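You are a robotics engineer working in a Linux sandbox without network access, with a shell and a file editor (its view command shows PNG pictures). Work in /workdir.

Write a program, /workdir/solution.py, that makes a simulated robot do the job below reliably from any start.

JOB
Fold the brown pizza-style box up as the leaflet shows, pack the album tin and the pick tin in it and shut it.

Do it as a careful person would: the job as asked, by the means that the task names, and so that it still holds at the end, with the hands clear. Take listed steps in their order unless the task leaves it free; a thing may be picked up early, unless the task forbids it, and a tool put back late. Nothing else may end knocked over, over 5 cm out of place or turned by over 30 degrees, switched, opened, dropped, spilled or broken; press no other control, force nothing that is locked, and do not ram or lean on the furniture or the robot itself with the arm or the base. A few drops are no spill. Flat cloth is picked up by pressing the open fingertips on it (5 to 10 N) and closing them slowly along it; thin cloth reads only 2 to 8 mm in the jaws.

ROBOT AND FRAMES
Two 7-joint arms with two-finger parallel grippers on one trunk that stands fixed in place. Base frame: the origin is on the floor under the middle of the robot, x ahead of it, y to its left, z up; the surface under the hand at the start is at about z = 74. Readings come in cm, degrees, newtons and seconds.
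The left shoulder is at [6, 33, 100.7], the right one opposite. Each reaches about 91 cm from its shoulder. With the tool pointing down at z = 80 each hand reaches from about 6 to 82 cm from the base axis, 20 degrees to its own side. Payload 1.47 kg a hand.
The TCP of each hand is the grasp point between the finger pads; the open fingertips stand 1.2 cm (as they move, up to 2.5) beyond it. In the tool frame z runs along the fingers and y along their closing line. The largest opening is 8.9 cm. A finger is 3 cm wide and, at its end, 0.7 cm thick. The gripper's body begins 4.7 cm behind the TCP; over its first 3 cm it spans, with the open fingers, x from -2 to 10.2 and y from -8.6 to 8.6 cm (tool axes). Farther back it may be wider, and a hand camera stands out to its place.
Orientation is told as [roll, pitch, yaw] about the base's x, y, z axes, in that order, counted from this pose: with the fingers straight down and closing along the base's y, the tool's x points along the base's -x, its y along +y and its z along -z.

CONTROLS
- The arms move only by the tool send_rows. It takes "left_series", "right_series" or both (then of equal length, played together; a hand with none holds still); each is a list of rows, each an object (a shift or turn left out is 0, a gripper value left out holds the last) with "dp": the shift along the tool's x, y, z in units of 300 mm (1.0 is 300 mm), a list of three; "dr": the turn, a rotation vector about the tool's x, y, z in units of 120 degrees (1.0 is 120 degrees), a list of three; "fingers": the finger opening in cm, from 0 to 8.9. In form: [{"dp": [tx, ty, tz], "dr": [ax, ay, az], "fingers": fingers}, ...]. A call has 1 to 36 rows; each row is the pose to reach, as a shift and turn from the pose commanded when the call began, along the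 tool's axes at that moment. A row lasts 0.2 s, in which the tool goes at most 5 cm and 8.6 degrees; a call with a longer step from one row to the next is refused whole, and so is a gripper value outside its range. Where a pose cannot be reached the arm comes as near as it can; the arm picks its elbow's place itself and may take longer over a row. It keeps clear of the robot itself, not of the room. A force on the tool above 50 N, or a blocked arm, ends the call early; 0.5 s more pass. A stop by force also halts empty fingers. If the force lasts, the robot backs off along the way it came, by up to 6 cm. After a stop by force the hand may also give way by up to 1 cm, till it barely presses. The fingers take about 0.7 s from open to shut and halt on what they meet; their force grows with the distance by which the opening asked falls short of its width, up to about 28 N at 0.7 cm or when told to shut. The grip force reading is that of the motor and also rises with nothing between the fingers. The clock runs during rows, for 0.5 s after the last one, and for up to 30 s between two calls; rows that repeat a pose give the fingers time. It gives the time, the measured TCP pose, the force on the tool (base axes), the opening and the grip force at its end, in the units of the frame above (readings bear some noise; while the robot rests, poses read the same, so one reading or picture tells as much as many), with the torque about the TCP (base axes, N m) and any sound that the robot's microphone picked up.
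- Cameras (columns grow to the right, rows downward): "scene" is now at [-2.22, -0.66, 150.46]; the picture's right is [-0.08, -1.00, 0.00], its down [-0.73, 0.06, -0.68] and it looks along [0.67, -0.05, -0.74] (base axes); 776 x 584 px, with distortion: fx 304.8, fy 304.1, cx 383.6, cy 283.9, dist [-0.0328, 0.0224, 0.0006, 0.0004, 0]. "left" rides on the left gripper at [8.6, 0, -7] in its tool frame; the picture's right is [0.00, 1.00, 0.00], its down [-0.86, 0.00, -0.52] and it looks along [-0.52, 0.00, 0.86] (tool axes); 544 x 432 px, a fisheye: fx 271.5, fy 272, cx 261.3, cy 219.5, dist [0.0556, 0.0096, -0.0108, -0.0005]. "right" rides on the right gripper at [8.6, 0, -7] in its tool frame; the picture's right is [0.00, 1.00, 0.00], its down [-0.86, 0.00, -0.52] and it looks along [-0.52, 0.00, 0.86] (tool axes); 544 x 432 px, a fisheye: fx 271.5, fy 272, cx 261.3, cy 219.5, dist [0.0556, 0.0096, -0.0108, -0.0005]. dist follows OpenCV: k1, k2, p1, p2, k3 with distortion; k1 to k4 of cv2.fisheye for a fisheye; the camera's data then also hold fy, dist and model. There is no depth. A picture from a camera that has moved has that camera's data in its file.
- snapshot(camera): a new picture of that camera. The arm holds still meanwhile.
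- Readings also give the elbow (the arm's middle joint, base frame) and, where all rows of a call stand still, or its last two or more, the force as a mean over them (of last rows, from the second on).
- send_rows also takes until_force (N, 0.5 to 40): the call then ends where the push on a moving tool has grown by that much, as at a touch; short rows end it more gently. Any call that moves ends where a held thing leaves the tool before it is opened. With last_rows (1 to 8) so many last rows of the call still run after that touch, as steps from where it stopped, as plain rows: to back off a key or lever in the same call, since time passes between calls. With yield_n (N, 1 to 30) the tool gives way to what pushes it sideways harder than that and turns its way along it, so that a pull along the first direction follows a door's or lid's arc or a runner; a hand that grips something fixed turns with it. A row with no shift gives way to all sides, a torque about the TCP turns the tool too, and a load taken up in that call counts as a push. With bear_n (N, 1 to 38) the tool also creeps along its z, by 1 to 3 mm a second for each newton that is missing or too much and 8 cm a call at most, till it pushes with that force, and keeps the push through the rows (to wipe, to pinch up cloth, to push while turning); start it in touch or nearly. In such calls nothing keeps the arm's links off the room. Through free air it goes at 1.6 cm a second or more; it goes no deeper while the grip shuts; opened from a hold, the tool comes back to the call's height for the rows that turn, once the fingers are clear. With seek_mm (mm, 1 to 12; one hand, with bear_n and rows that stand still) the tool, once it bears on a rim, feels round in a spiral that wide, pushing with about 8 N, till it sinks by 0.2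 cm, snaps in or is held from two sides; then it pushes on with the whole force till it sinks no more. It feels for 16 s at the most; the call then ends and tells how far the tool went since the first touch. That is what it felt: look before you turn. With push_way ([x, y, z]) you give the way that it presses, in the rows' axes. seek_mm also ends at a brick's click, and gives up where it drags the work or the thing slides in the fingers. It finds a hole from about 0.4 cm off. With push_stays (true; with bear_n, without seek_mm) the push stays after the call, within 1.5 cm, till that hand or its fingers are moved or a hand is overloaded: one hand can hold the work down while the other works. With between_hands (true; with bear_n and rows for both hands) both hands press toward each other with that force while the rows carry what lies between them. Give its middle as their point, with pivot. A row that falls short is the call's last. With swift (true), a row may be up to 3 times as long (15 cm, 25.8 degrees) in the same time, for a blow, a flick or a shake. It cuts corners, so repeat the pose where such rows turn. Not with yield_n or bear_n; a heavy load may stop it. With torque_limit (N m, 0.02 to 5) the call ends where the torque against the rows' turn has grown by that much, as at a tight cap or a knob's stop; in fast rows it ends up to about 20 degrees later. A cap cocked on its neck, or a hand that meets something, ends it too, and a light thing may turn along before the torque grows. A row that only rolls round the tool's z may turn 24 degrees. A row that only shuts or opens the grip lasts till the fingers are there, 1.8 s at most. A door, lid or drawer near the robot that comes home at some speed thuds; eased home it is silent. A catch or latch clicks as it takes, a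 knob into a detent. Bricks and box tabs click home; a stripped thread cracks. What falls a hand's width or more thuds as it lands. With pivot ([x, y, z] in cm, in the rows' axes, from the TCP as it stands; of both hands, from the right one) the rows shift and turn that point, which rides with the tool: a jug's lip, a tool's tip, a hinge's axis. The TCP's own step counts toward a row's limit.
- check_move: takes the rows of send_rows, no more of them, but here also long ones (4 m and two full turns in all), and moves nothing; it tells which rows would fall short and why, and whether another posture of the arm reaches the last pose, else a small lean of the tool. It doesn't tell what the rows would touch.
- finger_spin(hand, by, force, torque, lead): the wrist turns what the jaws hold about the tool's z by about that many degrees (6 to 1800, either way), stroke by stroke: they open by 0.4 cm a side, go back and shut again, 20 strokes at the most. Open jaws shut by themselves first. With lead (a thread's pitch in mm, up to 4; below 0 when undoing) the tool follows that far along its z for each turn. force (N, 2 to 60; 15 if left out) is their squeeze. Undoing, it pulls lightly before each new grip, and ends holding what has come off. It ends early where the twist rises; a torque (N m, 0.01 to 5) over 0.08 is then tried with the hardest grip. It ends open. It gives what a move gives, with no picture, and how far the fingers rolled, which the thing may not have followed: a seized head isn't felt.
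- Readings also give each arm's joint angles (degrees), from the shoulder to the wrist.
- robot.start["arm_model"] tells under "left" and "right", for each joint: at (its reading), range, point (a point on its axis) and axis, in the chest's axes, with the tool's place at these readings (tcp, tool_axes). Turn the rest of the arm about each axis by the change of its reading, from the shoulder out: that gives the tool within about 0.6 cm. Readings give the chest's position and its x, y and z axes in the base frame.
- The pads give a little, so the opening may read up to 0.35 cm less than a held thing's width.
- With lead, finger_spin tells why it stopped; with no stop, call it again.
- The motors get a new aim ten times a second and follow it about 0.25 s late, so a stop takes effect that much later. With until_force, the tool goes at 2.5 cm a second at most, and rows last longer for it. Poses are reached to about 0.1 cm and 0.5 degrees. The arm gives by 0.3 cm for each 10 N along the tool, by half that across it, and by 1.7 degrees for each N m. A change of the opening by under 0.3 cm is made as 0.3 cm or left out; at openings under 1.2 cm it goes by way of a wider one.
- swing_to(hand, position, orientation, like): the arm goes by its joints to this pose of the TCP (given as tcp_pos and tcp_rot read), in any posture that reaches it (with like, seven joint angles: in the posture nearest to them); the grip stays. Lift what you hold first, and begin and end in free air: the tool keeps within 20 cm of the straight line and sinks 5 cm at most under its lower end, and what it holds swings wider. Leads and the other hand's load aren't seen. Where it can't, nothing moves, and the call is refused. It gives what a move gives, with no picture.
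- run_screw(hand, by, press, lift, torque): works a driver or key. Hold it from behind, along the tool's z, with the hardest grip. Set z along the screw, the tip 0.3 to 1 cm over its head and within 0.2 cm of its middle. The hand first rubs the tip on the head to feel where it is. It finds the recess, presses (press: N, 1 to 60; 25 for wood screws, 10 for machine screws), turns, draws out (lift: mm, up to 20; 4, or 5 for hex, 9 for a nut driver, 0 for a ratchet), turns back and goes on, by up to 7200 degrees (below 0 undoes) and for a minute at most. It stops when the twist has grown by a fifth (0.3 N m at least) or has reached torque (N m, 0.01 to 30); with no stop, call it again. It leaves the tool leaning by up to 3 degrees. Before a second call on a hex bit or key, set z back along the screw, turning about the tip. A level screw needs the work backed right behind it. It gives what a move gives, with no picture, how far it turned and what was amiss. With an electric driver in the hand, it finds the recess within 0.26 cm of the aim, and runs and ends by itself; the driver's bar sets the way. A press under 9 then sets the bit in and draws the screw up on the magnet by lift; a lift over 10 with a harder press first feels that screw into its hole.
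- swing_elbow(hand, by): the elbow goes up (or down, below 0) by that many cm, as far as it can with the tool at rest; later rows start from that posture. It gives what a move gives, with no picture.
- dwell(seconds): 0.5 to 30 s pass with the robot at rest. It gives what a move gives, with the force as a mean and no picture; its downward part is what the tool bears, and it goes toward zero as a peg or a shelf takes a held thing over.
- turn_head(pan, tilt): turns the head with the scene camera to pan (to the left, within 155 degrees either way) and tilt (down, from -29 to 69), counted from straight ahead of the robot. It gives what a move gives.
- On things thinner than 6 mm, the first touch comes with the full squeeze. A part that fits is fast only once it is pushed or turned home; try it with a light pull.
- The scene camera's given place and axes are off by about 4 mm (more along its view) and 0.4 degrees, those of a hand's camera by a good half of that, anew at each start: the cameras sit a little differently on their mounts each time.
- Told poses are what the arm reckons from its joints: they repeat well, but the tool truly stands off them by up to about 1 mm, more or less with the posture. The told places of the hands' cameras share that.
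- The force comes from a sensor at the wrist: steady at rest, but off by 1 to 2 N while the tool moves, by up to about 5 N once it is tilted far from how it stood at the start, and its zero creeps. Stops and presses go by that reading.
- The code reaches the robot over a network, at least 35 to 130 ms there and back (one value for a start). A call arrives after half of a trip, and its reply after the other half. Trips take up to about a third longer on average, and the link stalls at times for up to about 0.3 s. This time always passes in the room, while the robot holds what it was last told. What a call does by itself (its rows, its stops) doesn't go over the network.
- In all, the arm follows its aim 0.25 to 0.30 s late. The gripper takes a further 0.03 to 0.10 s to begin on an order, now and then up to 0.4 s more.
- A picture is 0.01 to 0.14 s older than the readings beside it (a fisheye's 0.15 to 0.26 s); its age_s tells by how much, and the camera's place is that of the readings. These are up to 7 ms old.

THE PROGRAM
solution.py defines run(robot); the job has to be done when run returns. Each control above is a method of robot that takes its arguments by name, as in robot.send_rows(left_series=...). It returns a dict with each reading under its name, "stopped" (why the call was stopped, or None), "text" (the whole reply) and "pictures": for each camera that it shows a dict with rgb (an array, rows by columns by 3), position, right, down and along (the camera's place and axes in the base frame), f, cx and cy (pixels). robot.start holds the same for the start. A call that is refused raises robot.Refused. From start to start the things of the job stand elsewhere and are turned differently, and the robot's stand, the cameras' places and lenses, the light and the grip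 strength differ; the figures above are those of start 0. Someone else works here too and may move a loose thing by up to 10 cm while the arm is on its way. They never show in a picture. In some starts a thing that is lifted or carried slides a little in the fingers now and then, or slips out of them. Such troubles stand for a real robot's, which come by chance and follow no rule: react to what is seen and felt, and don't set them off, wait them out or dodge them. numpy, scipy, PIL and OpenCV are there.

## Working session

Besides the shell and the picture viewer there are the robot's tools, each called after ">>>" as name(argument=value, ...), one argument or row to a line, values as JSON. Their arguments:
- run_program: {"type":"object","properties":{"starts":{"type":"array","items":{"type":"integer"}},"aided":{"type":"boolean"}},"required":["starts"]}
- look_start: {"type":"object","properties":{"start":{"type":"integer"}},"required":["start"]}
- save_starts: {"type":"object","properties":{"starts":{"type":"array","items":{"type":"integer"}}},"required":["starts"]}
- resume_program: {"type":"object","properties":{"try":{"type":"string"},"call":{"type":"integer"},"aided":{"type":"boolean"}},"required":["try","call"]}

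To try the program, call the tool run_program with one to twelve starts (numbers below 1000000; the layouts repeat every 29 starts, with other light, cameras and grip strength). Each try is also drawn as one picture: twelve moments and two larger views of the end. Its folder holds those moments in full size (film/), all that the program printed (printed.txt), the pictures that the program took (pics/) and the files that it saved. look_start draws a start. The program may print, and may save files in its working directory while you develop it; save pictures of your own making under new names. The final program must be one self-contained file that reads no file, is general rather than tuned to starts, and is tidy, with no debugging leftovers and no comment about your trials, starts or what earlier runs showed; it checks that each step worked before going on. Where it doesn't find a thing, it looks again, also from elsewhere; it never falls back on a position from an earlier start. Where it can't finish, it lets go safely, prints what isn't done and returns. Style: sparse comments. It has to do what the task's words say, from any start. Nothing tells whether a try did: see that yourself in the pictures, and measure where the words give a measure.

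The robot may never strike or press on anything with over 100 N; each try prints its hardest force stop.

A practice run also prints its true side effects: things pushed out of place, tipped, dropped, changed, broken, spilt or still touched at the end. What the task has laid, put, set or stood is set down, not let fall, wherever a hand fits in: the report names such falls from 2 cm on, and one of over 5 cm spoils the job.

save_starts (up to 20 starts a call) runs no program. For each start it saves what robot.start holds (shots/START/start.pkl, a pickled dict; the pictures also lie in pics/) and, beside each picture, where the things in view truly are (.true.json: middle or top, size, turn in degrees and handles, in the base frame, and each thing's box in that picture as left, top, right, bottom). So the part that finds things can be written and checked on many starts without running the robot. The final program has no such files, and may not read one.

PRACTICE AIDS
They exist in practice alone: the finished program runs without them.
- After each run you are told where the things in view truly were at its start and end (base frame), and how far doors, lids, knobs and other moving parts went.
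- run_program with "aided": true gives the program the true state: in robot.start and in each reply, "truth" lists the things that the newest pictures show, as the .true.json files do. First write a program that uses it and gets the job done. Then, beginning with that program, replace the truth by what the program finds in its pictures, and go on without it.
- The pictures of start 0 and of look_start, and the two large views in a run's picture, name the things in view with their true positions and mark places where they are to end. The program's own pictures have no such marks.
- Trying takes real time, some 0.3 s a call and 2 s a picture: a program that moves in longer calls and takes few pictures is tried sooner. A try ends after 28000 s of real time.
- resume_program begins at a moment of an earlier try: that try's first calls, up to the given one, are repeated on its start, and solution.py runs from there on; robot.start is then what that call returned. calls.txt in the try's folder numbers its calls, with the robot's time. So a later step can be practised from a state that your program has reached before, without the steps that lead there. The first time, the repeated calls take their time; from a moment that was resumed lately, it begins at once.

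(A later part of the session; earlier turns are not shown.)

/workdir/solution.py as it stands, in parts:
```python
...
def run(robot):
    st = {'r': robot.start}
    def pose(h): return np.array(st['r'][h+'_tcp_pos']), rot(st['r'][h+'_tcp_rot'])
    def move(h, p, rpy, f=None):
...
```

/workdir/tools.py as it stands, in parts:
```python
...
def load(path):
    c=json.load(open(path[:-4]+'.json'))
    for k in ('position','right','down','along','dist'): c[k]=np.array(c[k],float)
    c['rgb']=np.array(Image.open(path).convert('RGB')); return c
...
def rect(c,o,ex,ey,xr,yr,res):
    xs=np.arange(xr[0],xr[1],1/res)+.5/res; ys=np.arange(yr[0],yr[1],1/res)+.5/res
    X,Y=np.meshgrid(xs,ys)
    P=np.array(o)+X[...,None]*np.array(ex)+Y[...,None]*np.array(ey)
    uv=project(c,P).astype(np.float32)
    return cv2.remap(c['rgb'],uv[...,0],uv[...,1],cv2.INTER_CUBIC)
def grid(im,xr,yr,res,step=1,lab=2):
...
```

View /workdir/v1.png

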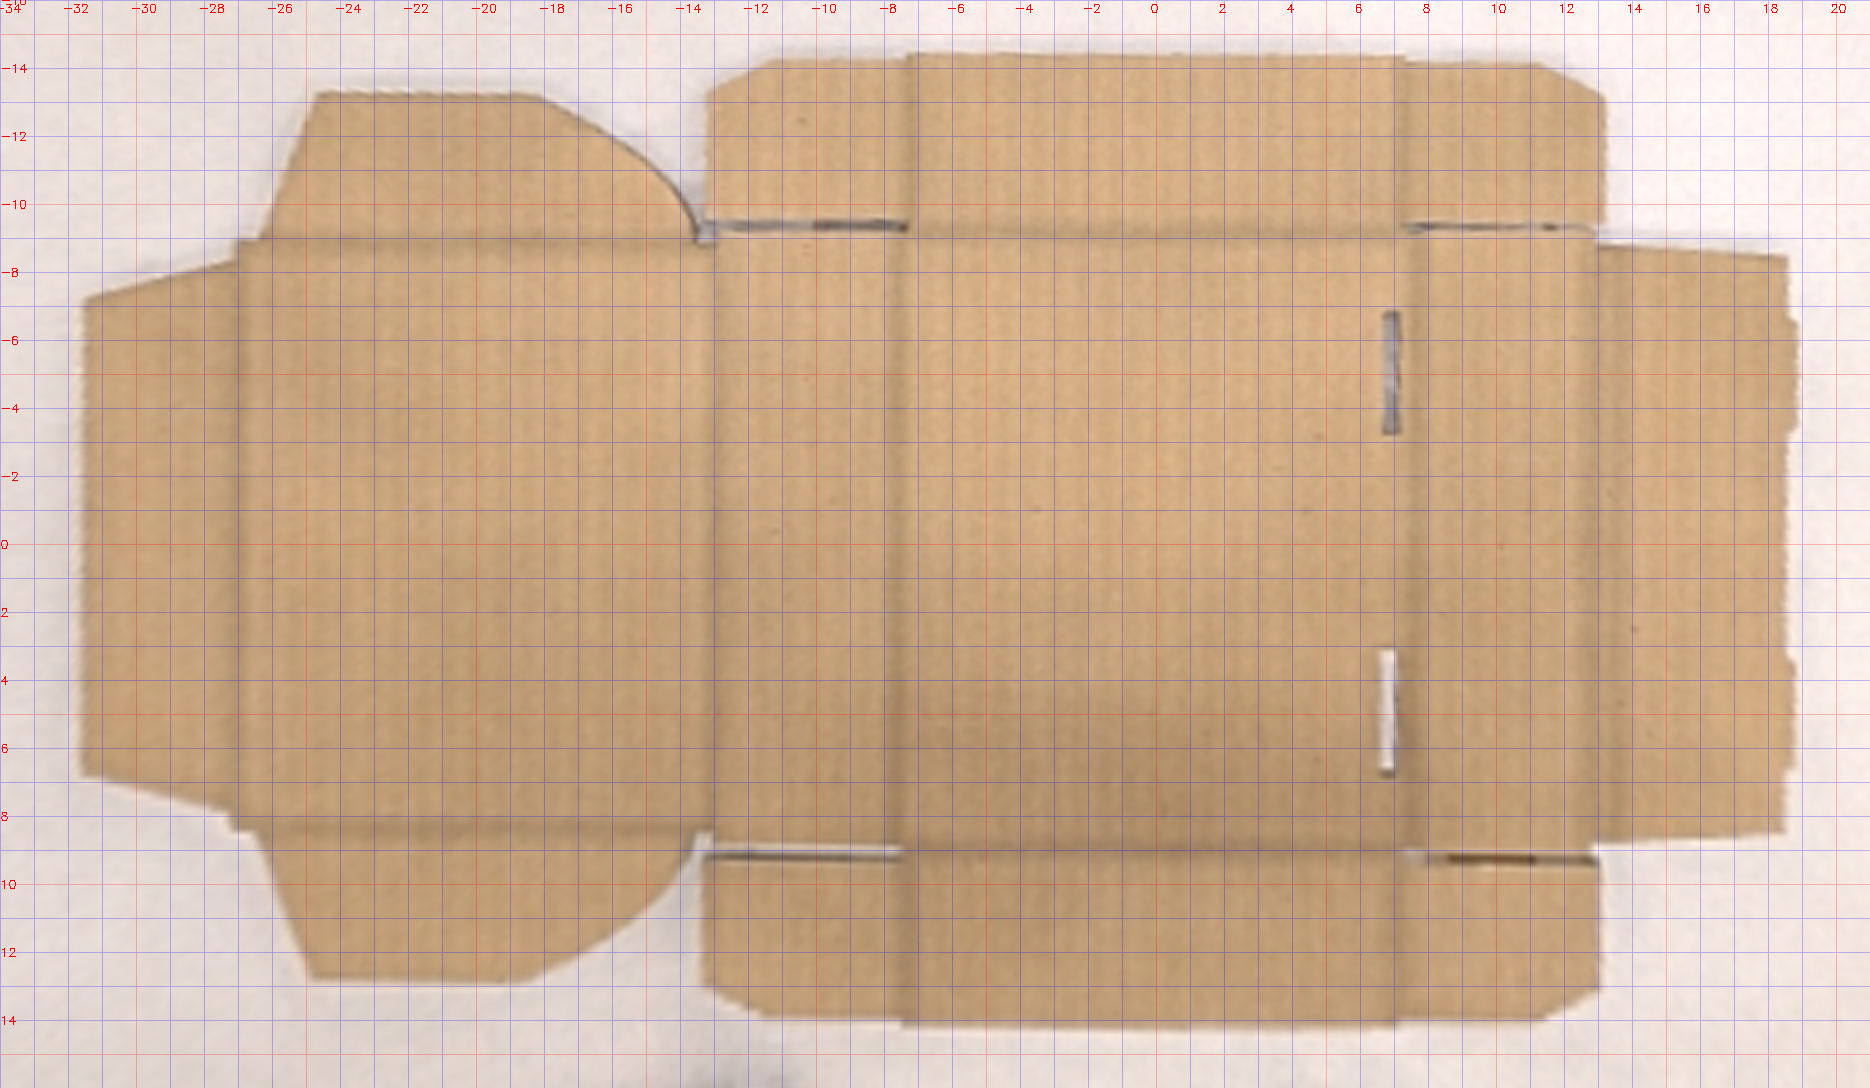

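```bash
cd /workdir; mkdir -p src; cat > src/motion.py <<'EOF'
import numpy as np
import cv2
from scipy.spatial.transform import Rotation

DOWN = np.diag([-1.0, 1.0, -1.0])
X, Y, Z = np.eye(3)


def unit(v):
    v = np.asarray(v, float)
    return v / np.linalg.norm(v)


def turn(axis, degrees):
    return Rotation.from_rotvec(unit(axis) * degrees, degrees=True).as_matrix()


def from_rpy(rpy):
    return Rotation.from_euler("xyz", rpy, degrees=True).as_matrix() @ DOWN


def to_rpy(R):
    return Rotation.from_matrix(R @ DOWN).as_euler("xyz", degrees=True)


def rotvec(R):
    return Rotation.from_matrix(R).as_rotvec(degrees=True)


class Pose:
    def __init__(self, p, R, gap=None):
        self.p, self.R, self.gap = np.array(p, float), np.array(R, float), gap

    def shifted(self, d):
        return Pose(self.p + d, self.R, self.gap)

    def opened(self, gap):
        return Pose(self.p, self.R, gap)


def between(a, b, step, angle=8.0):
    w = rotvec(a.R.T @ b.R)
    n = int(max(np.linalg.norm(b.p - a.p) / step, np.linalg.norm(w) / angle) * 0.999) + 1
    gap = a.gap if b.gap is None else b.gap
    return [Pose(a.p + (b.p - a.p) * k / n, a.R @ Rotation.from_rotvec(w * k / n, degrees=True).as_matrix(), gap)
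            for k in range(1, n + 1)]


class Rig:
    def __init__(self, robot):
        self.robot = robot
        self.now = robot.start
        self.aim = {h: self.pose(h) for h in ("left", "right")}

    def pose(self, hand):
        return Pose(self.now[hand + "_tcp_pos"], from_rpy(self.now[hand + "_tcp_rot"]), self.now[hand + "_width"])

    def force(self, hand):
        return np.array(self.now[hand + "_wrist_force"])

    def rows(self, hand, poses):
        a = self.aim[hand]
        rows = []
        for q in poses:
            row = {"dp": (a.R.T @ (q.p - a.p) / 30).tolist(), "dr": (rotvec(a.R.T @ q.R) / 120).tolist()}
            if q.gap is not None and q.gap != a.gap:
                row["fingers"] = float(np.clip(q.gap, 0, 8.9))
            elif rows and "fingers" in rows[-1]:
                row["fingers"] = float(np.clip(a.gap, 0, 8.9)) if q.gap is not None else rows[-1]["fingers"]
            rows.append(row)
        return rows

    def play(self, tracks, **options):
        n = max(len(t) for t in tracks.values())
        tracks = {h: t + t[-1:] * (n - len(t)) for h, t in tracks.items()}
        for i in range(0, n, 36):
            part = {h: t[i:i + 36] for h, t in tracks.items()}
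            self.now = self.robot.send_rows(**{h + "_series": self.rows(h, t) for h, t in part.items()}, **options)
            for h, t in part.items():
                gap = self.aim[h].gap if t[-1].gap is None else t[-1].gap
                self.aim[h] = (self.pose(h) if self.now["stopped"] else t[-1]).opened(gap)
            if self.now["stopped"]:
                return self.now["stopped"]

    def track(self, hand, poses, step=4.0, angle=8.0):
        out = [self.aim[hand]]
        for q in poses:
            out += between(out[-1], q, step, angle)
        return out[1:]

    def move(self, hand, *poses, step=4.0, angle=8.0, **options):
        return self.play({hand: self.track(hand, poses, step, angle)}, **options)

    def grip(self, hand, gap):
        return self.play({hand: [self.aim[hand].opened(gap)]})

    def swing(self, hand, q, like=None):
        extra = {} if like is None else {"like": list(like)}
        self.now = self.robot.swing_to(hand=hand, position=q.p.tolist(), orientation=to_rpy(q.R).tolist(), **extra)
        self.aim[hand] = Pose(q.p, q.R, self.aim[hand].gap)

    def picture(self, camera):
        self.shot = self.robot.snapshot(camera=camera)
        return self.shot["pictures"][camera]
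EOF
cat > src/dbg.py <<'EOF'

np.set_printoptions(precision=2, suppress=True, linewidth=200)
def say(rig, tag='', hands=('left','right')):
    r = rig.now
    print(f"[{r['clock']:.1f}] {tag} stop={r['stopped']}", {k: v for k, v in r.items() if 'sound' in k or 'heard' in k} or '')
    for h in hands:
        print('    ', h[0], r[h+'_tcp_pos'], r[h+'_tcp_rot'], 'err', rig.pose(h).p - rig.aim[h].p, 'F', r[h+'_wrist_force'], 'w', r[h+'_width'], r[h+'_finger_force'], 'q', np.round(r[h+'_joint angles']).astype(int))
def angles(rig, cam='scene'):
    rig.picture(cam)
    T = rig.shot.get('truth') or []
    if isinstance(T, dict): T = T['things']
    out = []
    for t in T:
        n = t['name'].replace('brown pizza-style box', '').strip()
        if 'now' in t: out.append(f"{n}={t['now']:.0f}")
        elif n in ('', 'album tin', 'pick tin'): out.append(f"{n or 'BOX'} {t['centre']} {t['yaw']} t{t['tilt']}")
    print('   TRUTH', '; '.join(out))
    return T
EOF
cat > e1.py <<'EOF'

def run(robot):
    rig = Rig(robot)
    for g in (8.9, 7, 5, 3.5, 2, 1.2, 0):
        rig.move('right', Pose([44, -22, 77.2], DOWN, g)); 
        rig.play({'right':[rig.aim['right']]*3})
        f0 = rig.force('right')
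        rig.move('right', Pose([44, -22, 74.5], DOWN, g), step=0.15, until_force=3)
        say(rig, f'gap {g}', ['right'])
        if g == 8.9: print(rig.now['text'])
    rig.move('right', Pose([50, -12, 90], DOWN, 0))
    # left camera looks along -y
    R = turn(X, -90) @ turn(Y, 31.2) @ DOWN
    cam = np.array([50, 12, 94.])
    rig.move('left', Pose(cam - R @ np.array([8.6, 0, -7]) + [0, 8, 0], R))
    rig.move('left', Pose(cam - R @ np.array([8.6, 0, -7]), R))
    say(rig, 'look')
    for yaw in (0, 90):
        for g in (0, 4, 8.9):
            rig.move('right', Pose([50, -12, 90], turn(Z, yaw) @ DOWN, g)); rig.play({'right':[rig.aim['right']]*3})
            say(rig, 'pose'); rig.picture('left')
    rig.move('right', Pose([50, -6, 95], turn(Z, 90) @ DOWN, 0));rig.play({'right':[rig.aim['right']]*3}); say(rig, 'pose'); rig.picture('left')
    rig.move('right', Pose([50, -6, 95], turn(Z, 0) @ DOWN, 0)); say(rig, 'pose'); rig.picture('left')
    rig.move('right', Pose([50, -22, 82], turn(Z, 0) @ DOWN, 0)); say(rig, 'pose'); rig.picture('left')
    rig.move('right', Pose([50, -22, 82], turn(Z, 90) @ DOWN, 0)); say(rig, 'pose'); rig.picture('left')
    print(angles(rig))
EOF
cat src/motion.py src/dbg.py e1.py > solution.py
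```

```text
(no output)
```

>>> run_program(
  starts=[0],
  aided=true,
)

```text
start 0: the program ran to its end; ended at 71 s after 52 calls; force stops 0; side effects: none; picture: runs/004_start0/film.png
truly, at the start (base frame, cm): brown pizza-style box middle [61.2, -7.5, 74.1], turned -179.0 degrees; album tin middle [82.6, 0.3, 74.9], turned -102.0 degrees; brown pizza-style box inside top [61.2, -7.6, 74.3], turned -179.0 degrees; pick tin middle [81.2, -20.4, 74.8], turned 120.0 degrees; brown pizza-style box right lid wing middle [50.7, -28.1, 74.1], turned to 0.0 degrees (shut 90.0, open 0.0); brown pizza-style box right back ear middle [49.5, -17.9, 74.1], turned to 0.0 degrees (shut 90.0, open 0.0); brown pizza-style box right front ear middle [49.2, 2.6, 74.1], turned to -0.0 degrees (shut 90.0, open 0.0); brown pizza-style box lid middle [61.4, -27.6, 74.1], turned to 0.0 degrees (shut 90.0, open 0.0); brown pizza-style box inner wall middle [61.0, 8.8, 74.1], turned to -0.0 degrees (shut 90.0, open 0.0); brown pizza-style box wall top middle [61.0, 5.8, 74.1], turned to -0.0 degrees (shut 90.0, open 0.0); brown pizza-style box lid flap middle [61.5, -36.9, 74.1], turned to 0.0 degrees (shut 90.0, open 0.0); brown pizza-style box front wall middle [61.0, 2.9, 74.1], turned to -0.0 degrees (shut 90.0, open 0.0); brown pizza-style box back wall middle [61.3, -17.8, 74.1], turned to -0.0 degrees (shut 90.0, open 0.0); brown pizza-style box right side middle [49.3, -7.6, 74.1], turned to -0.0 degrees (shut 90.0, open 0.0); brown pizza-style box left lid wing middle [72.1, -27.8, 74.1], turned to 0.0 degrees (shut 90.0, open 0.0); brown pizza-style box left front ear middle [72.8, 2.9, 74.1], turned to -0.0 degrees (shut 90.0, open 0.0)
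truly, at the end (base frame, cm): brown pizza-style box middle [61.2, -7.5, 74.1], turned -179.0 degrees; album tin middle [82.6, 0.3, 74.9], turned -102.0 degrees; brown pizza-style box inside top [61.2, -7.6, 74.3], turned -179.0 degrees; pick tin middle [81.2, -20.4, 74.8], turned 120.0 degrees; brown pizza-style box right back ear middle [49.5, -17.9, 74.1], turned to 0.0 degrees (shut 90.0, open 0.0); brown pizza-style box right lid wing middle [50.7, -28.1, 74.1], turned to 0.0 degrees (shut 90.0, open 0.0); brown pizza-style box right side middle [49.3, -7.6, 74.1], turned to -0.0 degrees (shut 90.0, open 0.0); brown pizza-style box back wall middle [61.3, -17.8, 74.1], turned to -0.0 degrees (shut 90.0, open 0.0); brown pizza-style box lid middle [61.4, -27.6, 74.1], turned to 0.0 degrees (shut 90.0, open 0.0); brown pizza-style box right front ear middle [49.2, 2.6, 74.1], turned to -0.0 degrees (shut 90.0, open 0.0); brown pizza-style box front wall middle [61.0, 2.9, 74.1], turned to -0.0 degrees (shut 90.0, open 0.0); brown pizza-style box wall top middle [61.0, 5.8, 74.1], turned to -0.0 degrees (shut 90.0, open 0.0); brown pizza-style box inner wall middle [61.0, 8.8, 74.1], turned to -0.0 degrees (shut 90.0, open 0.0); brown pizza-style box lid flap middle [61.5, -36.9, 74.1], turned to 0.0 degrees (shut 90.0, open 0.0); brown pizza-style box left lid wing middle [72.1, -27.8, 74.1], turned to 0.0 degrees (shut 90.0, open 0.0); brown pizza-style box left front ear middle [72.8, 2.9, 74.1], turned to -0.0 degrees (shut 90.0, open 0.0)
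truly, parts that move: brown pizza-style box right lid wing turns from 90 (shut) to 0 (open) degrees: 0 at the start, 0 to 0 on the way, 0 at the end; brown pizza-style box right back ear turns from 90 (shut) to 0 (open) degrees: 0 at the start, 0 to 0 on the way, 0 at the end; brown pizza-style box right front ear turns from 90 (shut) to 0 (open) degrees: -0 at the start, -0 to -0 on the way, -0 at the end; brown pizza-style box lid turns from 90 (shut) to 0 (open) degrees: 0 at the start, 0 to 0 on the way, 0 at the end; brown pizza-style box inner wall turns from 90 (shut) to 0 (open) degrees: -0 at the start, -0 to -0 on the way, -0 at the end; brown pizza-style box wall top turns from 90 (shut) to 0 (open) degrees: -0 at the start, -0 to -0 on the way, -0 at the end; brown pizza-style box lid flap turns from 90 (shut) to 0 (open) degrees: 0 at the start, 0 to 0 on the way, 0 at the end; brown pizza-style box front wall turns from 90 (shut) to 0 (open) degrees: -0 at the start, -0 to -0 on the way, -0 at the end
': 'brown pizza-style box right back ear', 'centre': [49.5, -17.9, 74.1], 'handles': [[49.9, -20.1, 74.1]], 'moves': 'turns', 'axis': [-1.0, -0.01, 0.0], 'pivot': [49.4, -14.9, 74.1], 'now': 0.0, 'shut_open': [90.0, 0.0]}, {'name': 'brown pizza-style box right lid wing', 'centre': [50.7, -28.1, 74.1], 'handles': [[49.0, -29.3, 74.1]], 'moves': 'turns', 'axis': [-0.01, 1.0, 0.0], 'pivot': [52.7, -27.7, 74.1], 'now': 0.0, 'shut_open': [90.0, 0.0]}, {'name': 'brown pizza-style box right side', 'centre': [49.3, -7.6, 74.1], 'moves': 'turns', 'axis': [-0.01, 1.0, 0.0], 'pivot': [52.0, -7.6, 74.1], 'now': -0.0, 'shut_open': [90.0, 0.0]}, {'name': 'brown pizza-style box back wall', 'centre': [61.3, -17.8, 74.1], 'moves': 'turns', 'axis': [-1.0, -0.01, 0.0], 'pivot':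 [61.3, -15.1, 74.1], 'now': -0.0, 'shut_open': [90.0, 0.0]}, {'name': 'brown pizza-style box lid', 'centre': [61.4, -27.6, 74.1], 'moves': 'turns', 'axis': [-1.0, -0.01, 0.0], 'pivot': [61.3, -20.4, 74.1], 'now': 0.0, 'shut_open': [90.0, 0.0]}, {'name': 'brown pizza-style box right front ear', 'centre': [49.2, 2.6, 74.1], 'handles': [[49.6, 4.9, 74.1]], 'moves': 'turns', 'axis': [1.0, 0.01, 0.0], 'pivot': [49.2, -0.3, 74.1], 'now': -0.0, 'shut_open': [90.0, 0.0]}, {'name': 'brown pizza-style box front wall', 'centre': [61.0, 2.9, 74.1], 'moves': 'turns', 'axis': [1.0, 0.01, 0.0], 'pivot': [61.1, 0.2, 74.1], 'now': -0.0, 'shut_open': [90.0, 0.0]}, {'name': 'brown pizza-style box wall top', 'centre': [61.0, 5.8, 74.1], 'moves': 'turns', 'axis': [1.0, 0.01, 0.0], 'pivot': [61.0, 5.5, 74.1], 'now': -0.0, 'shut_open': [90.0, 0.0]}, {'name': 'brown pizza-style box inner wall', 'centre': [61.0, 8.8, 74.1], 'handles': [[60.9, 10.6, 74.1]], 'moves': 'turns', 'axis': [1.0, 0.01, 0.0], 'pivot': [61.0, 6.2, 74.1], 'now': -0.0, 'shut_open': [90.0, 0.0]}, {'name': 'brown pizza-style box lid flap', 'centre': [61.5, -36.9, 74.1], 'handles': [[61.6, -38.4, 74.1]], 'moves': 'turns', 'axis': [-1.0, -0.01, 0.0], 'pivot': [61.5, -34.7, 74.1], 'now': 0.0, 'shut_open': [90.0, 0.0]}, {'name': 'brown pizza-style box left lid wing', 'centre': [72.1, -27.8, 74.1], 'handles': [[73.8, -29.0, 74.1]], 'moves': 'turns', 'axis': [0.01, -1.0, 0.0], 'pivot': [70.1, -27.5, 74.1], 'now': 0.0, 'shut_open': [90.0, 0.0]}, {'name': 'brown pizza-style box left front ear', 'centre': [72.8, 2.9, 74.1], 'handles': [[71.8, 5.2, 74.1]], 'moves': 'turns', 'axis': [1.0, 0.01, 0.0], 'pivot': [72.9, 0.0, 74.1], 'now': -0.0, 'shut_open': [90.0, 0.0]}]
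```

```bash
cd /workdir; grep -v "^\[{" runs/004_start0/printed.txt | cut -c1-200 | grep -v '^left\|^right\|^chest' | head -60; ls runs/004_start0/pics/*left.png; python3 -c "
from tools import *
import glob
fs=sorted(glob.glob('runs/004_start0/pics/*left.png'))[1:]
ims=[]
for i,f in enumerate(fs[:6]):
    c=load(f)
    xr=(-12,12);yr=(-16,4)
    im=grid(rect(c,[50,-12,90],[1,0,0],[0,0,-1],xr,yr,26),xr,yr,26); ims.append(im)
Image.fromarray(np.vstack([np.hstack(ims[:3]),np.hstack(ims[3:])])).save('v1.png')
"
```

```text
[6.9] gap 8.9 stop=stopped in row 16 (right hand): the force on the tool changed by as much as was asked; the commanded pose now lies on the row's line, as far along as the tool got 
     r [44.0, -21.94, 75.23] [0.0, 0.1, 0.0] err [0. 0. 0.] F [-0.1, -0.2, 0.5] w 8.87 0.2 q [  46   14  -28  144   16   24 -175]
clock: 6.9
head pan, tilt: [-4.7, 47.5]
stopped in row 16 (right hand): the force on the tool changed by as much as was asked; the commanded pose now lies on the row's line, as far along as the tool got
[11.6] gap 7 stop=stopped in row 11 (right hand): the force on the tool changed by as much as was asked; the commanded pose now lies on the row's line, as far along as the tool got 
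     r [44.04, -22.11, 75.85] [0.0, 0.1, -0.1] err [0. 0. 0.] F [0.0, -0.3, 0.5] w 7.0 0.3 q [  46   12  -28  144   14   25 -174]
[16.3] gap 5 stop=stopped in row 8 (right hand): the force on the tool changed by as much as was asked; the commanded pose now lies on the row's line, as far along as the tool got 
     r [44.0, -21.98, 76.28] [0.0, -0.1, 0.0] err [0. 0. 0.] F [0.2, 0.0, 0.6] w 4.96 0.0 q [  46   12  -28  144   13   26 -173]
[20.7] gap 3.5 stop=stopped in row 7 (right hand): the force on the tool changed by as much as was asked; the commanded pose now lies on the row's line, as far along as the tool got 
     r [43.97, -22.0, 76.45] [0.0, -0.1, 0.0] err [0. 0. 0.] F [0.0, -0.3, 0.7] w 3.47 0.1 q [  46   11  -28  144   12   26 -173]
[25.1] gap 2 stop=stopped in row 7 (right hand): the force on the tool changed by as much as was asked; the commanded pose now lies on the row's line, as far along as the tool got 
     r [43.93, -21.93, 76.53] [0.0, -0.1, 0.0] err [0. 0. 0.] F [0.1, -0.4, 0.4] w 1.97 0.0 q [  46   11  -28  144   12   26 -172]
[29.4] gap 1.2 stop=stopped in row 6 (right hand): the force on the tool changed by as much as was asked; the commanded pose now lies on the row's line, as far along as the tool got 
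     r [44.01, -22.03, 76.54] [0.0, -0.1, 0.0] err [0. 0. 0.] F [0.1, -0.3, 0.3] w 1.16 0.0 q [  45   11  -28  144   12   26 -172]
[33.8] gap 0 stop=stopped in row 7 (right hand): the force on the tool changed by as much as was asked; the commanded pose now lies on the row's line, as far along as the tool got 
     r [44.04, -21.99, 76.43] [0.0, 0.2, 0.1] err [0. 0. 0.] F [0.2, -0.4, 0.5] w 0.0 22.7 q [  45   11  -27  144   12   26 -173]
[39.9] look stop=None 
     l [53.83, 1.59, 93.94] [-90.2, 0.0, -31.3] err [ 0.1   0.03 -0.06] F [-0.9, 1.7, -1.5] w 8.87 0.1 q [ 141 -107  -84   87  -18   75 -175]
     r [49.98, -12.03, 89.97] [0.0, 0.1, 0.1] err [-0.02 -0.03 -0.03] F [0.3, -0.4, 0.1] w 0.0 22.3 q [  49    8  -24  119    4   53 -158]
[41.8] pose stop=None 
     l [53.76, 1.57, 93.95] [-90.2, 0.0, -31.2] err [ 0.03  0.01 -0.05] F [-1.1, 1.5, -1.3] w 8.87 0.1 q [ 141 -107  -84   87  -18   74 -175]
     r [49.97, -12.05, 89.98] [0.1, 0.1, 0.1] err [-0.03 -0.05 -0.02] F [0.1, -0.4, 0.3] w 0.0 22.4 q [  49    8  -24  119    4   53 -158]
[44.2] pose stop=None 
     l [53.76, 1.56, 93.95] [-90.2, 0.0, -31.2] err [ 0.03  0.   -0.05] F [-1.2, 1.5, -1.1] w 8.87 0.1 q [ 141 -107  -84   87  -18   74 -175]
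     r [49.97, -12.05, 89.98] [0.1, 0.1, 0.1] err [-0.03 -0.05 -0.02] F [0.2, -0.5, 0.3] w 4.01 0.2 q [  49    8  -24  119    4   53 -158]
[46.7] pose stop=None 
     l [53.76, 1.56, 93.95] [-90.2, 0.0, -31.2] err [ 0.03  0.   -0.05] F [-1.3, 1.6, -1.3] w 8.87 0.0 q [ 141 -107  -84   87  -18   74 -175]
     r [49.97, -12.05, 89.98] [0.1, 0.1, 0.1] err [-0.03 -0.05 -0.02] F [0.3, -0.4, 0.3] w 8.87 0.0 q [  49    8  -24  119    4   53 -158]
[52.5] pose stop=None 
     l [53.75, 1.52, 93.97] [-90.2, 0.0, -31.2] err [ 0.02 -0.04 -0.03] F [-1.2, 1.5, -1.3] w 8.87 0.0 q [ 141 -107  -84   87  -18   74 -175]
     r [50.0, -12.04, 89.94] [-0.2, -0.1, 70.0] err [ 0.   -0.04 -0.06] F [0.4, -0.4, 0.1] w 0.0 23.0 q [ -38   96  114  112  -86  115 -176]
[54.9] pose stop=None 
     l [53.74, 1.52, 93.97] [-90.2, 0.0, -31.2] err [ 0.01 -0.04 -0.03] F [-1.2, 1.5, -1.3] w 8.87 0.0 q [ 141 -107  -84   87  -18   74 -175]
     r [49.99, -12.02, 90.02] [-0.2, -0.1, 70.0] err [-0.01 -0.02  0.02] F [0.4, -0.4, 0.2] w 4.01 0.0 q [ -37   96  114  112  -86  115 -176]
[57.3] pose stop=None 
     l [53.74, 1.52, 93.97] [-90.2, 0.0, -31.2] err [ 0.01 -0.04 -0.03] F [-1.3, 1.4, -1.3] w 8.87 0.0 q [ 141 -107  -84   87  -18   74 -175]
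     r [49.99, -12.02, 90.02] [-0.2, -0.1, 70.0] err [-0.01 -0.02  0.02] F [0.4, -0.4, 0.1] w 8.84 0.1 q [ -37   96  114  112  -86  115 -176]
[61.1] pose stop=None 
     l [53.74, 1.56, 93.96] [-90.2, 0.0, -31.2] err [ 0.01  0.   -0.04] F [-1.2, 1.4, -1.3] w 8.87 0.1 q [ 141 -107  -84   87  -18   74 -175]
     r [52.08, -6.44, 95.02] [0.1, 0.0, 69.9] err [ 2.08 -0.44  0.02] F [0.2, -0.5, -0.2] w 0.0 21.2 q [ -25   88  117   98  -84  116 -175]
[64.1] pose stop=None 
     l [53.74, 1.54, 93.96] [-90.2, 0.0, -31.3] err [ 0.01 -0.02 -0.04] F [-1.2, 1.4, -1.3] w 8.87 0.0 q [ 141 -107  -84   87  -18   74 -175]
     r [52.09, -6.41, 94.94] [0.0, -0.2, -20.1] err [ 2.09 -0.41 -0.06] F [0.3, -0.5, 0.2] w 0.0 20.6 q [-26  86 115  98 -82 114 -86]
[66.7] pose stop=None 
     l [53.74, 1.54, 93.97] [-90.1, 0.0, -31.2] err [ 0.01 -0.02 -0.03] F [-1.3, 1.4, -1.3] w 8.87 0.1 q [ 141 -107  -84   87  -18   74 -175]
     r [46.6, -21.34, 81.97] [0.1, -0.1, -19.9] err [-3.4   0.66 -0.03] F [0.2, -0.5, 0.2] w 0.0 20.9 q [-62  98 103 131 -88 105 -92]
[70.5] pose stop=None 
     l [53.74, 1.54, 93.97] [-90.2, 0.0, -31.2] err [ 0.01 -0.02 -0.03] F [-1.5, 1.1, -1.2] w 8.87 0.0 q [ 141 -107  -84   87  -18   74 -175]
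     r [46.49, -21.42, 82.03] [0.2, -0.2, 63.7] err [-3.51  0.58  0.03] F [0.1, -0.6, 0.2] w 0.0 20.8 q [ -61  101  104  131  -90  108 -176]
   TRUTH BOX [61.2, -7.5, 74.1] -179.0 t0; album tin [82.6, 0.3, 74.9] -102.0 t0; pick tin [81.2, -20.4, 74.8] 120.0 t0; right back ear=0; right lid wing=0; right side=-0; back wall=-0; lid=0; right f
runs/004_start0/pics/000_left.png
runs/004_start0/pics/033_left.png
runs/004_start0/pics/037_left.png
runs/004_start0/pics/040_left.png
runs/004_start0/pics/044_left.png
runs/004_start0/pics/047_left.png
runs/004_start0/pics/051_left.png
runs/004_start0/pics/054_left.png
runs/004_start0/pics/057_left.png
runs/004_start0/pics/059_left.png
runs/004_start0/pics/062_left.png
```

View /workdir/v1.png

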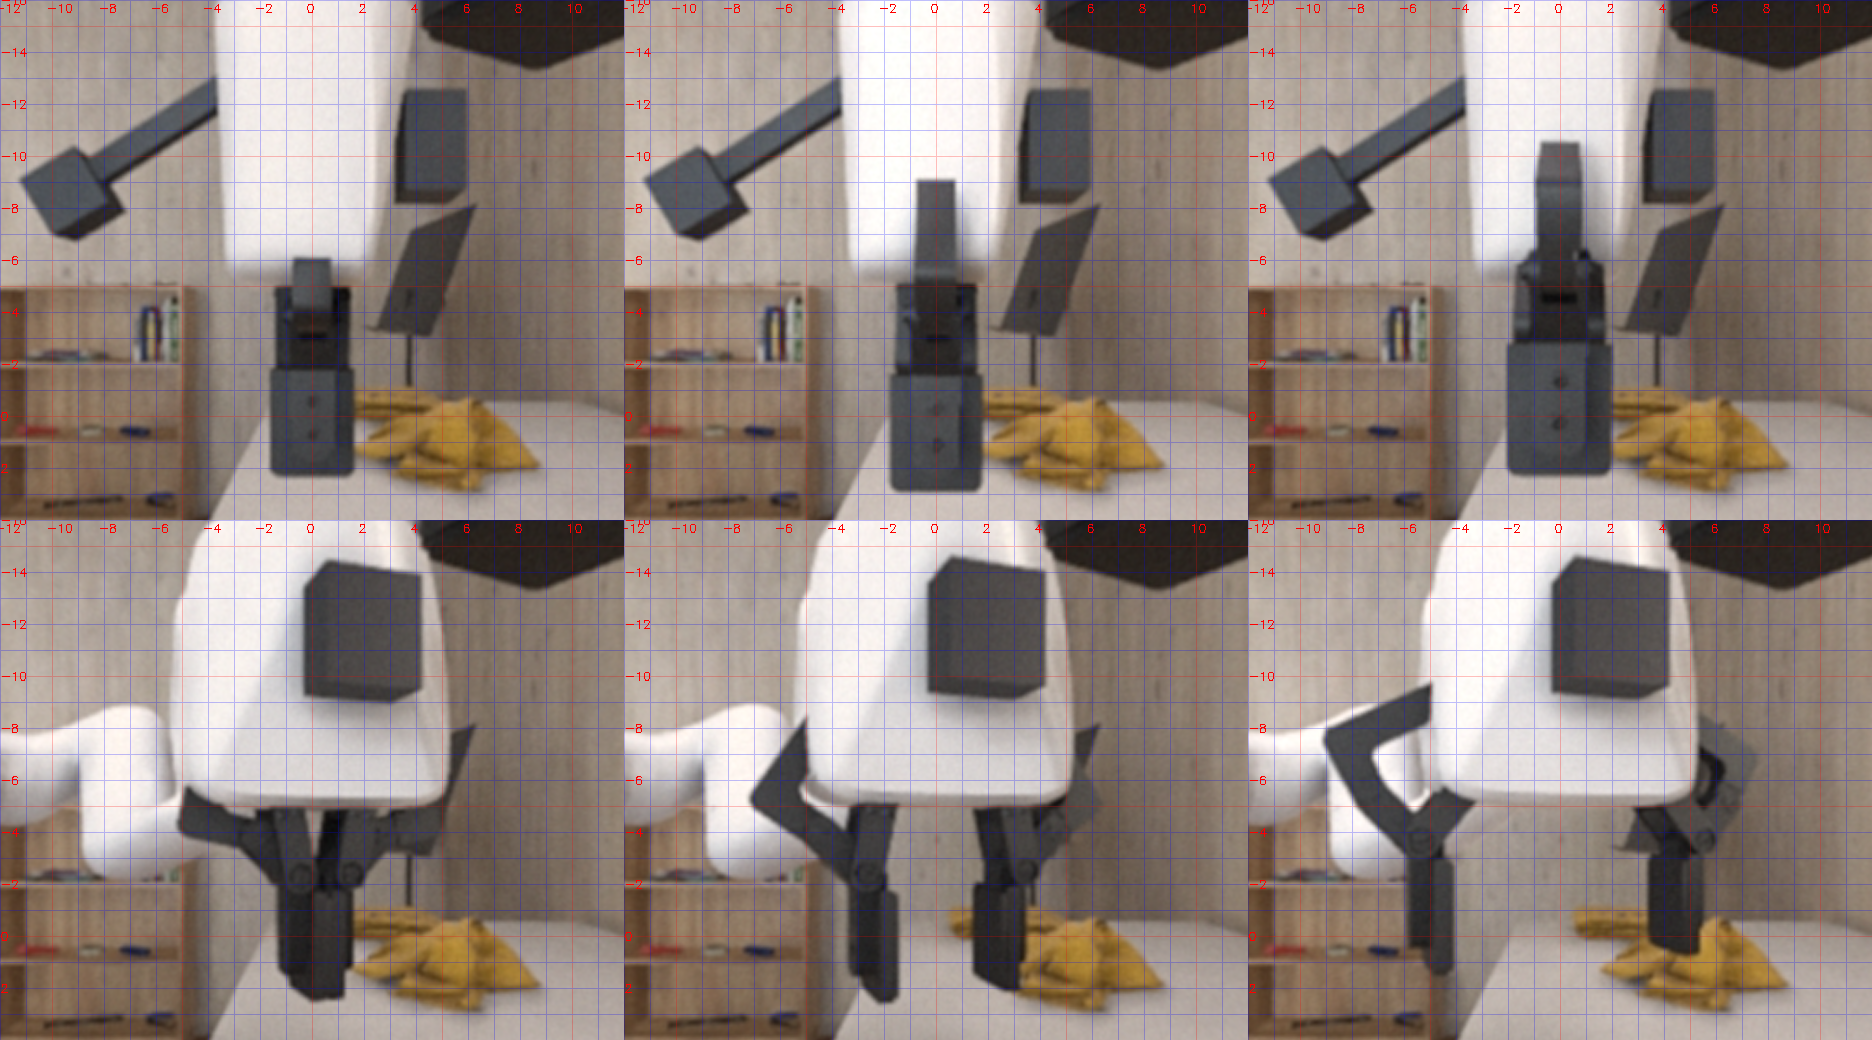

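```bash
cd /workdir; cat > kin.py <<'EOF'
import numpy as np, pickle
from scipy.spatial.transform import Rotation
class Arm:
    def __init__(s, model, chest=(0,0,100.7)):
        s.at=np.array(model['at']); s.lim=np.array(model['range']); s.pt=np.array(model['point'])+chest; s.ax=np.array(model['axis']); s.ax/=np.linalg.norm(s.ax,axis=1)[:,None]
        s.tcp=np.array(model['tcp'])+chest; s.R=np.array(model['tool_axes']).T
    def fk(s,q):
        R=np.eye(3); t=np.zeros(3); P=[];A=[]
        for i in range(7):
            P.append(R@s.pt[i]+t); A.append(R@s.ax[i])
            Q=Rotation.from_rotvec(s.ax[i]*np.radians(q[i]-s.at[i])).as_matrix()
            t=t+R@(s.pt[i]-Q@s.pt[i]); R=R@Q
        return R@s.tcp+t,R@s.R,np.array(P),np.array(A)
    def ik(s,p,R,q0,rest=None,n=100):
        q=np.array(q0,float)
        for it in range(n):
            pp,RR,P,A=s.fk(q)
            e=np.r_[p-pp,20*Rotation.from_matrix(R@RR.T).as_rotvec()]
            J=np.vstack([np.cross(A,pp-P).T,20*A.T])
            Ji=J.T@np.linalg.inv(J@J.T+1.0*np.eye(6))
            d=Ji@e
            if rest is not None and it<n-10: d+=(np.eye(7)-Ji@J)@np.radians(np.array(rest)-q)*np.array([1,1,1,1,1,1,1])*.1
            d*=min(1,.3/max(abs(d).max(),1e-9))
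            q=np.clip(q+np.degrees(d),s.lim[:,0],s.lim[:,1])
        return q,np.linalg.norm(e)
st=pickle.load(open('/workdir/shots/0/start.pkl','rb'))
ARMS={h:Arm(st['arm_model'][h]) for h in ('left','right')}
EOF
python3 -c "
from kin import *
np.set_printoptions(precision=2,suppress=True)
for h in ARMS:
    a=ARMS[h]; print(a.fk([0,0,0,90,0,90,0]))
    print(a.fk(np.array([49,8,-24,119,4,53,-158]))[:2])
"
python3 - <<'EOF'
import re
s=open('/workdir/src/motion.py').read()
old=s[s.index("            for h, t in part.items():\n                gap"):s.index("    def track")]
new='''            for h, t in part.items():
                gap = self.aim[h].gap if t[-1].gap is None else t[-1].gap
                self.aim[h] = (self.pose(h) if self.now["stopped"] else t[-1]).opened(gap)
            if self.now["stopped"]:
                return self.now["stopped"]
            extra = [l for l in self.now["text"].split("\\n")[21:] if "joints allow" not in l and not l.startswith(("head pan", "truth"))]
            if extra:
                print("   NOTE", str(extra)[:400])

'''
s=s.replace(old,new)
open('/workdir/src/motion.py','w').write(s)
EOF
cat > e2.py <<'EOF'

def tool(z, x):
    z = unit(z); x = unit(np.array(x, float) - z * np.dot(x, z))
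    return np.column_stack([x, np.cross(z, x), z])
def at(point, R, local, gap=None):
    return Pose(np.array(point) - R @ np.array(local, float), R, gap)
def run(robot):
    rig = Rig(robot)
    O = np.array([61.17, -7.5, 74.0]); B = turn(Z, 0.7)
    W = lambda u, v, z: O + B @ np.array([u, v, z])
    RL = B @ tool([0, -0.45, -1], X); RR = B @ tool(-Z, -Y)
    rig.swing('left', Pose([55, 20, 98], RL), like=[15, 10, 0, 110, 0, 70, 0]); say(rig)
    rig.swing('right', Pose([45, -20, 95], RR), like=[25, 10, 0, 110, 0, 70, -60]); say(rig)
    rig.move('left', at(W(-2, 4, 1.5), RL, [0, 0, 2.5], 0.0))
    rig.move('left', at(W(-2, 4, -.5), RL, [0, 0, 2.5]), step=0.15, until_force=3); say(rig, 'hold')
    rig.move('left', rig.aim['left'].shifted([0, 0, -0.3])); say(rig, 'hold')
    tipL = [0, 0, 2.45]
    rig.move('right', at(W(-16, -3, 1), RR, tipL, 0.0))
    rig.move('right', at(W(-16, -3, -.5), RR, tipL), step=0.15, until_force=3); say(rig, 'table')
    rig.move('right', rig.aim['right'].shifted([0, 0, 0.04])); say(rig)
    rig.move('right', rig.aim['right'].shifted(B @ [1.5, 0, 0]), step=0.1, until_force=3); say(rig, 'edge')
    a = rig.aim['right']
    def arc(t, r=5.25, c=0.08):
        t = np.radians(t)
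        return a.shifted(B @ [r * (1 - np.cos(t)) + c, 0, r * np.sin(t)])
    rig.move('right', arc(0)); say(rig, 'press')
    for t in (5, 10, 20, 30, 45, 60):
        rig.move('right', arc(t), step=0.2); say(rig, f'arc {t}')
        if t in (10, 30, 60): angles(rig, 'right')
    rig.move('right', rig.aim['right'].shifted(B @ [-5, 0, 2]), step=1); say(rig, 'release'); angles(rig, 'right')
    robot.dwell(seconds=5); angles(rig, 'scene')
EOF
cat src/motion.py src/dbg.py e2.py > solution.py
```

```text
(array([ 53.11,  33.02, 113.07]), array([[ 1.,  0.,  0.],
       [ 0., -1.,  0.],
       [ 0., -0., -1.]]), array([[  6.  ,  33.  , 100.7 ],
       [  6.  ,  33.  , 100.7 ],
       [  6.  ,  33.01, 130.  ],
       [ 11.25,  33.  , 130.  ],
       [ 45.5 ,  33.  , 137.75],
       [ 45.5 ,  33.  , 137.75],
       [ 53.1 ,  33.01, 128.05]]), array([[ 0.,  0., -1.],
       [-0.,  1.,  0.],
       [-0., -0., -1.],
       [-0.,  1., -0.],
       [-1., -0., -0.],
       [-0.,  1.,  0.],
       [-0., -0.,  1.]]))
(array([50.17, 11.68, 90.45]), array([[-1.  ,  0.01,  0.01],
       [ 0.01,  1.  , -0.  ],
       [-0.01, -0.  , -1.  ]]))
(array([ 53.11, -33.01, 113.08]), array([[ 1., -0.,  0.],
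       [-0., -1.,  0.],
       [ 0., -0., -1.]]), array([[  6.  , -33.  , 100.7 ],
       [  6.  , -33.  , 100.7 ],
       [  6.  , -33.  , 130.  ],
       [ 11.25, -33.  , 130.  ],
       [ 45.5 , -33.  , 137.76],
       [ 45.5 , -33.  , 137.76],
       [ 53.1 , -33.01, 128.06]]), array([[ 0.,  0.,  1.],
       [ 0.,  1.,  0.],
       [-0., -0.,  1.],
       [ 0.,  1.,  0.],
       [ 1., -0.,  0.],
       [ 0.,  1.,  0.],
       [ 0.,  0., -1.]]))
(array([ 50.17, -11.68,  90.46]), array([[-1.  , -0.01,  0.01],
       [-0.01,  1.  ,  0.  ],
       [-0.01,  0.  , -1.  ]]))
```

>>> run_program(
  starts=[0],
  aided=true,
)

```text
start 0: the program ran to its end; ended at 40 s after 23 calls; force stops 0; side effects: mailer is still touched; picture: runs/005_start0/film.png
truly, at the start (base frame, cm): brown pizza-style box middle [61.2, -7.5, 74.1], turned -179.0 degrees; album tin middle [82.6, 0.3, 74.9], turned -102.0 degrees; brown pizza-style box inside top [61.2, -7.6, 74.3], turned -179.0 degrees; pick tin middle [81.2, -20.4, 74.8], turned 120.0 degrees; brown pizza-style box right lid wing middle [50.7, -28.1, 74.1], turned to 0.0 degrees (shut 90.0, open 0.0); brown pizza-style box right back ear middle [49.5, -17.9, 74.1], turned to 0.0 degrees (shut 90.0, open 0.0); brown pizza-style box right front ear middle [49.2, 2.6, 74.1], turned to -0.0 degrees (shut 90.0, open 0.0); brown pizza-style box lid middle [61.4, -27.6, 74.1], turned to 0.0 degrees (shut 90.0, open 0.0); brown pizza-style box inner wall middle [61.0, 8.8, 74.1], turned to -0.0 degrees (shut 90.0, open 0.0); brown pizza-style box wall top middle [61.0, 5.8, 74.1], turned to -0.0 degrees (shut 90.0, open 0.0); brown pizza-style box lid flap middle [61.5, -36.9, 74.1], turned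 to 0.0 degrees (shut 90.0, open 0.0); brown pizza-style box front wall middle [61.0, 2.9, 74.1], turned to -0.0 degrees (shut 90.0, open 0.0); brown pizza-style box back wall middle [61.3, -17.8, 74.1], turned to -0.0 degrees (shut 90.0, open 0.0); brown pizza-style box right side middle [49.3, -7.6, 74.1], turned to -0.0 degrees (shut 90.0, open 0.0); brown pizza-style box left lid wing middle [72.1, -27.8, 74.1], turned to 0.0 degrees (shut 90.0, open 0.0); brown pizza-style box left front ear middle [72.8, 2.9, 74.1], turned to -0.0 degrees (shut 90.0, open 0.0)
truly, at the end (base frame, cm): brown pizza-style box middle [61.7, -7.5, 74.1], turned -179.0 degrees; album tin middle [82.6, 0.3, 74.9], turned -102.0 degrees; brown pizza-style box inside top [61.7, -7.7, 74.3], turned -179.0 degrees; pick tin middle [81.2, -20.4, 74.8], turned 120.0 degrees; brown pizza-style box front wall middle [61.5, 2.8, 74.2], turned to 0.0 degrees (shut 90.0, open 0.0); brown pizza-style box wall top middle [61.5, 5.8, 74.2], turned to -0.0 degrees (shut 90.0, open 0.0); brown pizza-style box right side middle [49.9, -7.7, 74.1], turned to 0.0 degrees (shut 90.0, open 0.0); brown pizza-style box right front ear middle [49.8, 2.5, 74.2], turned to 0.0 degrees (shut 90.0, open 0.0); brown pizza-style box inner wall middle [61.4, 8.7, 74.2], turned to -0.0 degrees (shut 90.0, open 0.0); brown pizza-style box right back ear middle [50.1, -18.0, 74.2], turned to 0.0 degrees (shut 90.0, open 0.0); brown pizza-style box left side middle [73.6, -7.3, 74.1], turned to 0.0 degrees (shut 90.0, open 0.0); brown pizza-style box left front ear middle [73.3, 3.0, 74.2], turned to 0.0 degrees (shut 90.0, open 0.0); brown pizza-style box back wall middle [61.9, -17.8, 74.1], turned to 0.0 degrees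 (shut 90.0, open 0.0); brown pizza-style box right lid wing middle [51.4, -28.1, 74.1], turned to 0.0 degrees (shut 90.0, open 0.0); brown pizza-style box left back ear middle [73.7, -17.5, 74.1], turned to 0.0 degrees (shut 90.0, open 0.0); brown pizza-style box lid middle [62.1, -27.6, 74.1], turned to -0.0 degrees (shut 90.0, open 0.0)
truly, parts that move: brown pizza-style box right lid wing turns from 90 (shut) to 0 (open) degrees: 0 at the start, 0 to 0 on the way, 0 at the end; brown pizza-style box right back ear turns from 90 (shut) to 0 (open) degrees: 0 at the start, 0 to 0 on the way, 0 at the end; brown pizza-style box right front ear turns from 90 (shut) to 0 (open) degrees: -0 at the start, -0 to -0 on the way, 0 at the end; brown pizza-style box lid turns from 90 (shut) to 0 (open) degrees: 0 at the start, 0 to 0 on the way, -0 at the end; brown pizza-style box inner wall turns from 90 (shut) to 0 (open) degrees: -0 at the start, -0 to -0 on the way, -0 at the end; brown pizza-style box wall top turns from 90 (shut) to 0 (open) degrees: -0 at the start, -0 to -0 on the way, -0 at the end; brown pizza-style box lid flap turns from 90 (shut) to 0 (open) degrees: 0 at the start, 0 to 0 on the way, 0 at the end; brown pizza-style box front wall turns from 90 (shut) to 0 (open) degrees: -0 at the start, -0 to -0 on the way, 0 at the end
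 0.0 22.6 q [17 42 15 98 23 32  9]
     r [47.02, -10.76, 78.32] [0.2, 0.1, 90.9] err [-0.02 -0.04 -0.02] F [-0.1, -0.3, 0.1] w 0.0 22.4 q [-79 -94  85 122  90  96  68]
[28.7] arc 30 stop=None 
     l [59.15, -2.56, 76.76] [24.4, 0.1, -179.3] err [0.01 0.   0.3 ] F [-0.4, 0.3, 0.3] w 0.0 22.4 q [17 42 15 98 23 32  9]
     r [47.45, -10.7, 79.19] [0.2, 0.1, 90.9] err [0.03 0.01 0.02] F [0.0, -0.4, 0.1] w 0.0 23.1 q [-80 -94  84 121  90  98  68]
   TRUTH BOX [61.7, -7.5, 74.1] -179.0 t0; album tin [82.6, 0.3, 74.9] -102.0 t0; pick tin [81.2, -20.4, 74.8] 120.0 t0; right side=0; front wall=0; wall top=-0; right back ear=0; right front ear=0; inner wall=-0; left side=0; left front ear=0; back wall=0; right lid wing=0; left back ear=0; lid=-0
[30.7] arc 45 stop=None 
     l [59.15, -2.56, 76.76] [24.4, 0.1, -179.3] err [0.01 0.   0.3 ] F [-0.3, 0.2, 0.4] w 0.0 22.6 q [17 42 15 98 23 32  9]
     r [48.25, -10.73, 80.22] [0.3, 0.1, 90.9] err [-0.01 -0.03 -0.03] F [-0.2, -0.4, -0.1] w 0.0 22.7 q [-81 -92  82 119  88  98  68]
[32.7] arc 60 stop=None 
     l [59.15, -2.56, 76.76] [24.4, 0.1, -179.3] err [0.01 0.   0.3 ] F [-0.3, 0.3, 0.2] w 0.0 23.0 q [17 42 15 98 23 32  9]
     r [49.33, -10.69, 81.07] [0.2, 0.1, 90.9] err [-0.01 -0.   -0.02] F [0.2, -0.4, 0.0] w 0.0 22.7 q [-84 -92  82 117  87  98  68]
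   TRUTH BOX [61.7, -7.5, 74.1] -179.0 t0; album tin [82.6, 0.3, 74.9] -102.0 t0; pick tin [81.2, -20.4, 74.8] 120.0 t0; front wall=0; right side=0; wall top=-0; right back ear=0; right front ear=0; inner wall=-0; left side=0; left front ear=0; back wall=0; right lid wing=0; left back ear=0; lid=-0
[34.5] release stop=None 
     l [59.15, -2.56, 76.76] [24.4, 0.1, -179.3] err [0.01 0.   0.3 ] F [-0.2, 0.2, 0.2] w 0.0 22.9 q [17 42 15 98 23 32  9]
     r [44.29, -10.78, 83.03] [0.1, 0.1, 90.9] err [-0.06 -0.03 -0.06] F [0.3, -0.3, 0.0] w 0.0 23.2 q [-74 -92  79 126  84 100  68]
   TRUTH BOX [61.7, -7.5, 74.1] -179.0 t0; album tin [82.6, 0.3, 74.9] -102.0 t0; pick tin [81.2, -20.4, 74.8] 120.0 t0; front wall=0; wall top=-0; right side=0; right front ear=0; inner wall=-0; right back ear=0; left side=0; left front ear=0; back wall=0; right lid wing=0; left back ear=0; lid=-0
   TRUTH BOX [61.7, -7.5, 74.1] -179.0 t0; album tin [82.6, 0.3, 74.9] -102.0 t0; pick tin [81.2, -20.4, 74.8] 120.0 t0; front wall=0; wall top=-0; right side=0; right front ear=0; inner wall=-0; right back ear=0; left side=0; left front ear=0; back wall=0; right lid wing=0; left back ear=0; lid=-0
```

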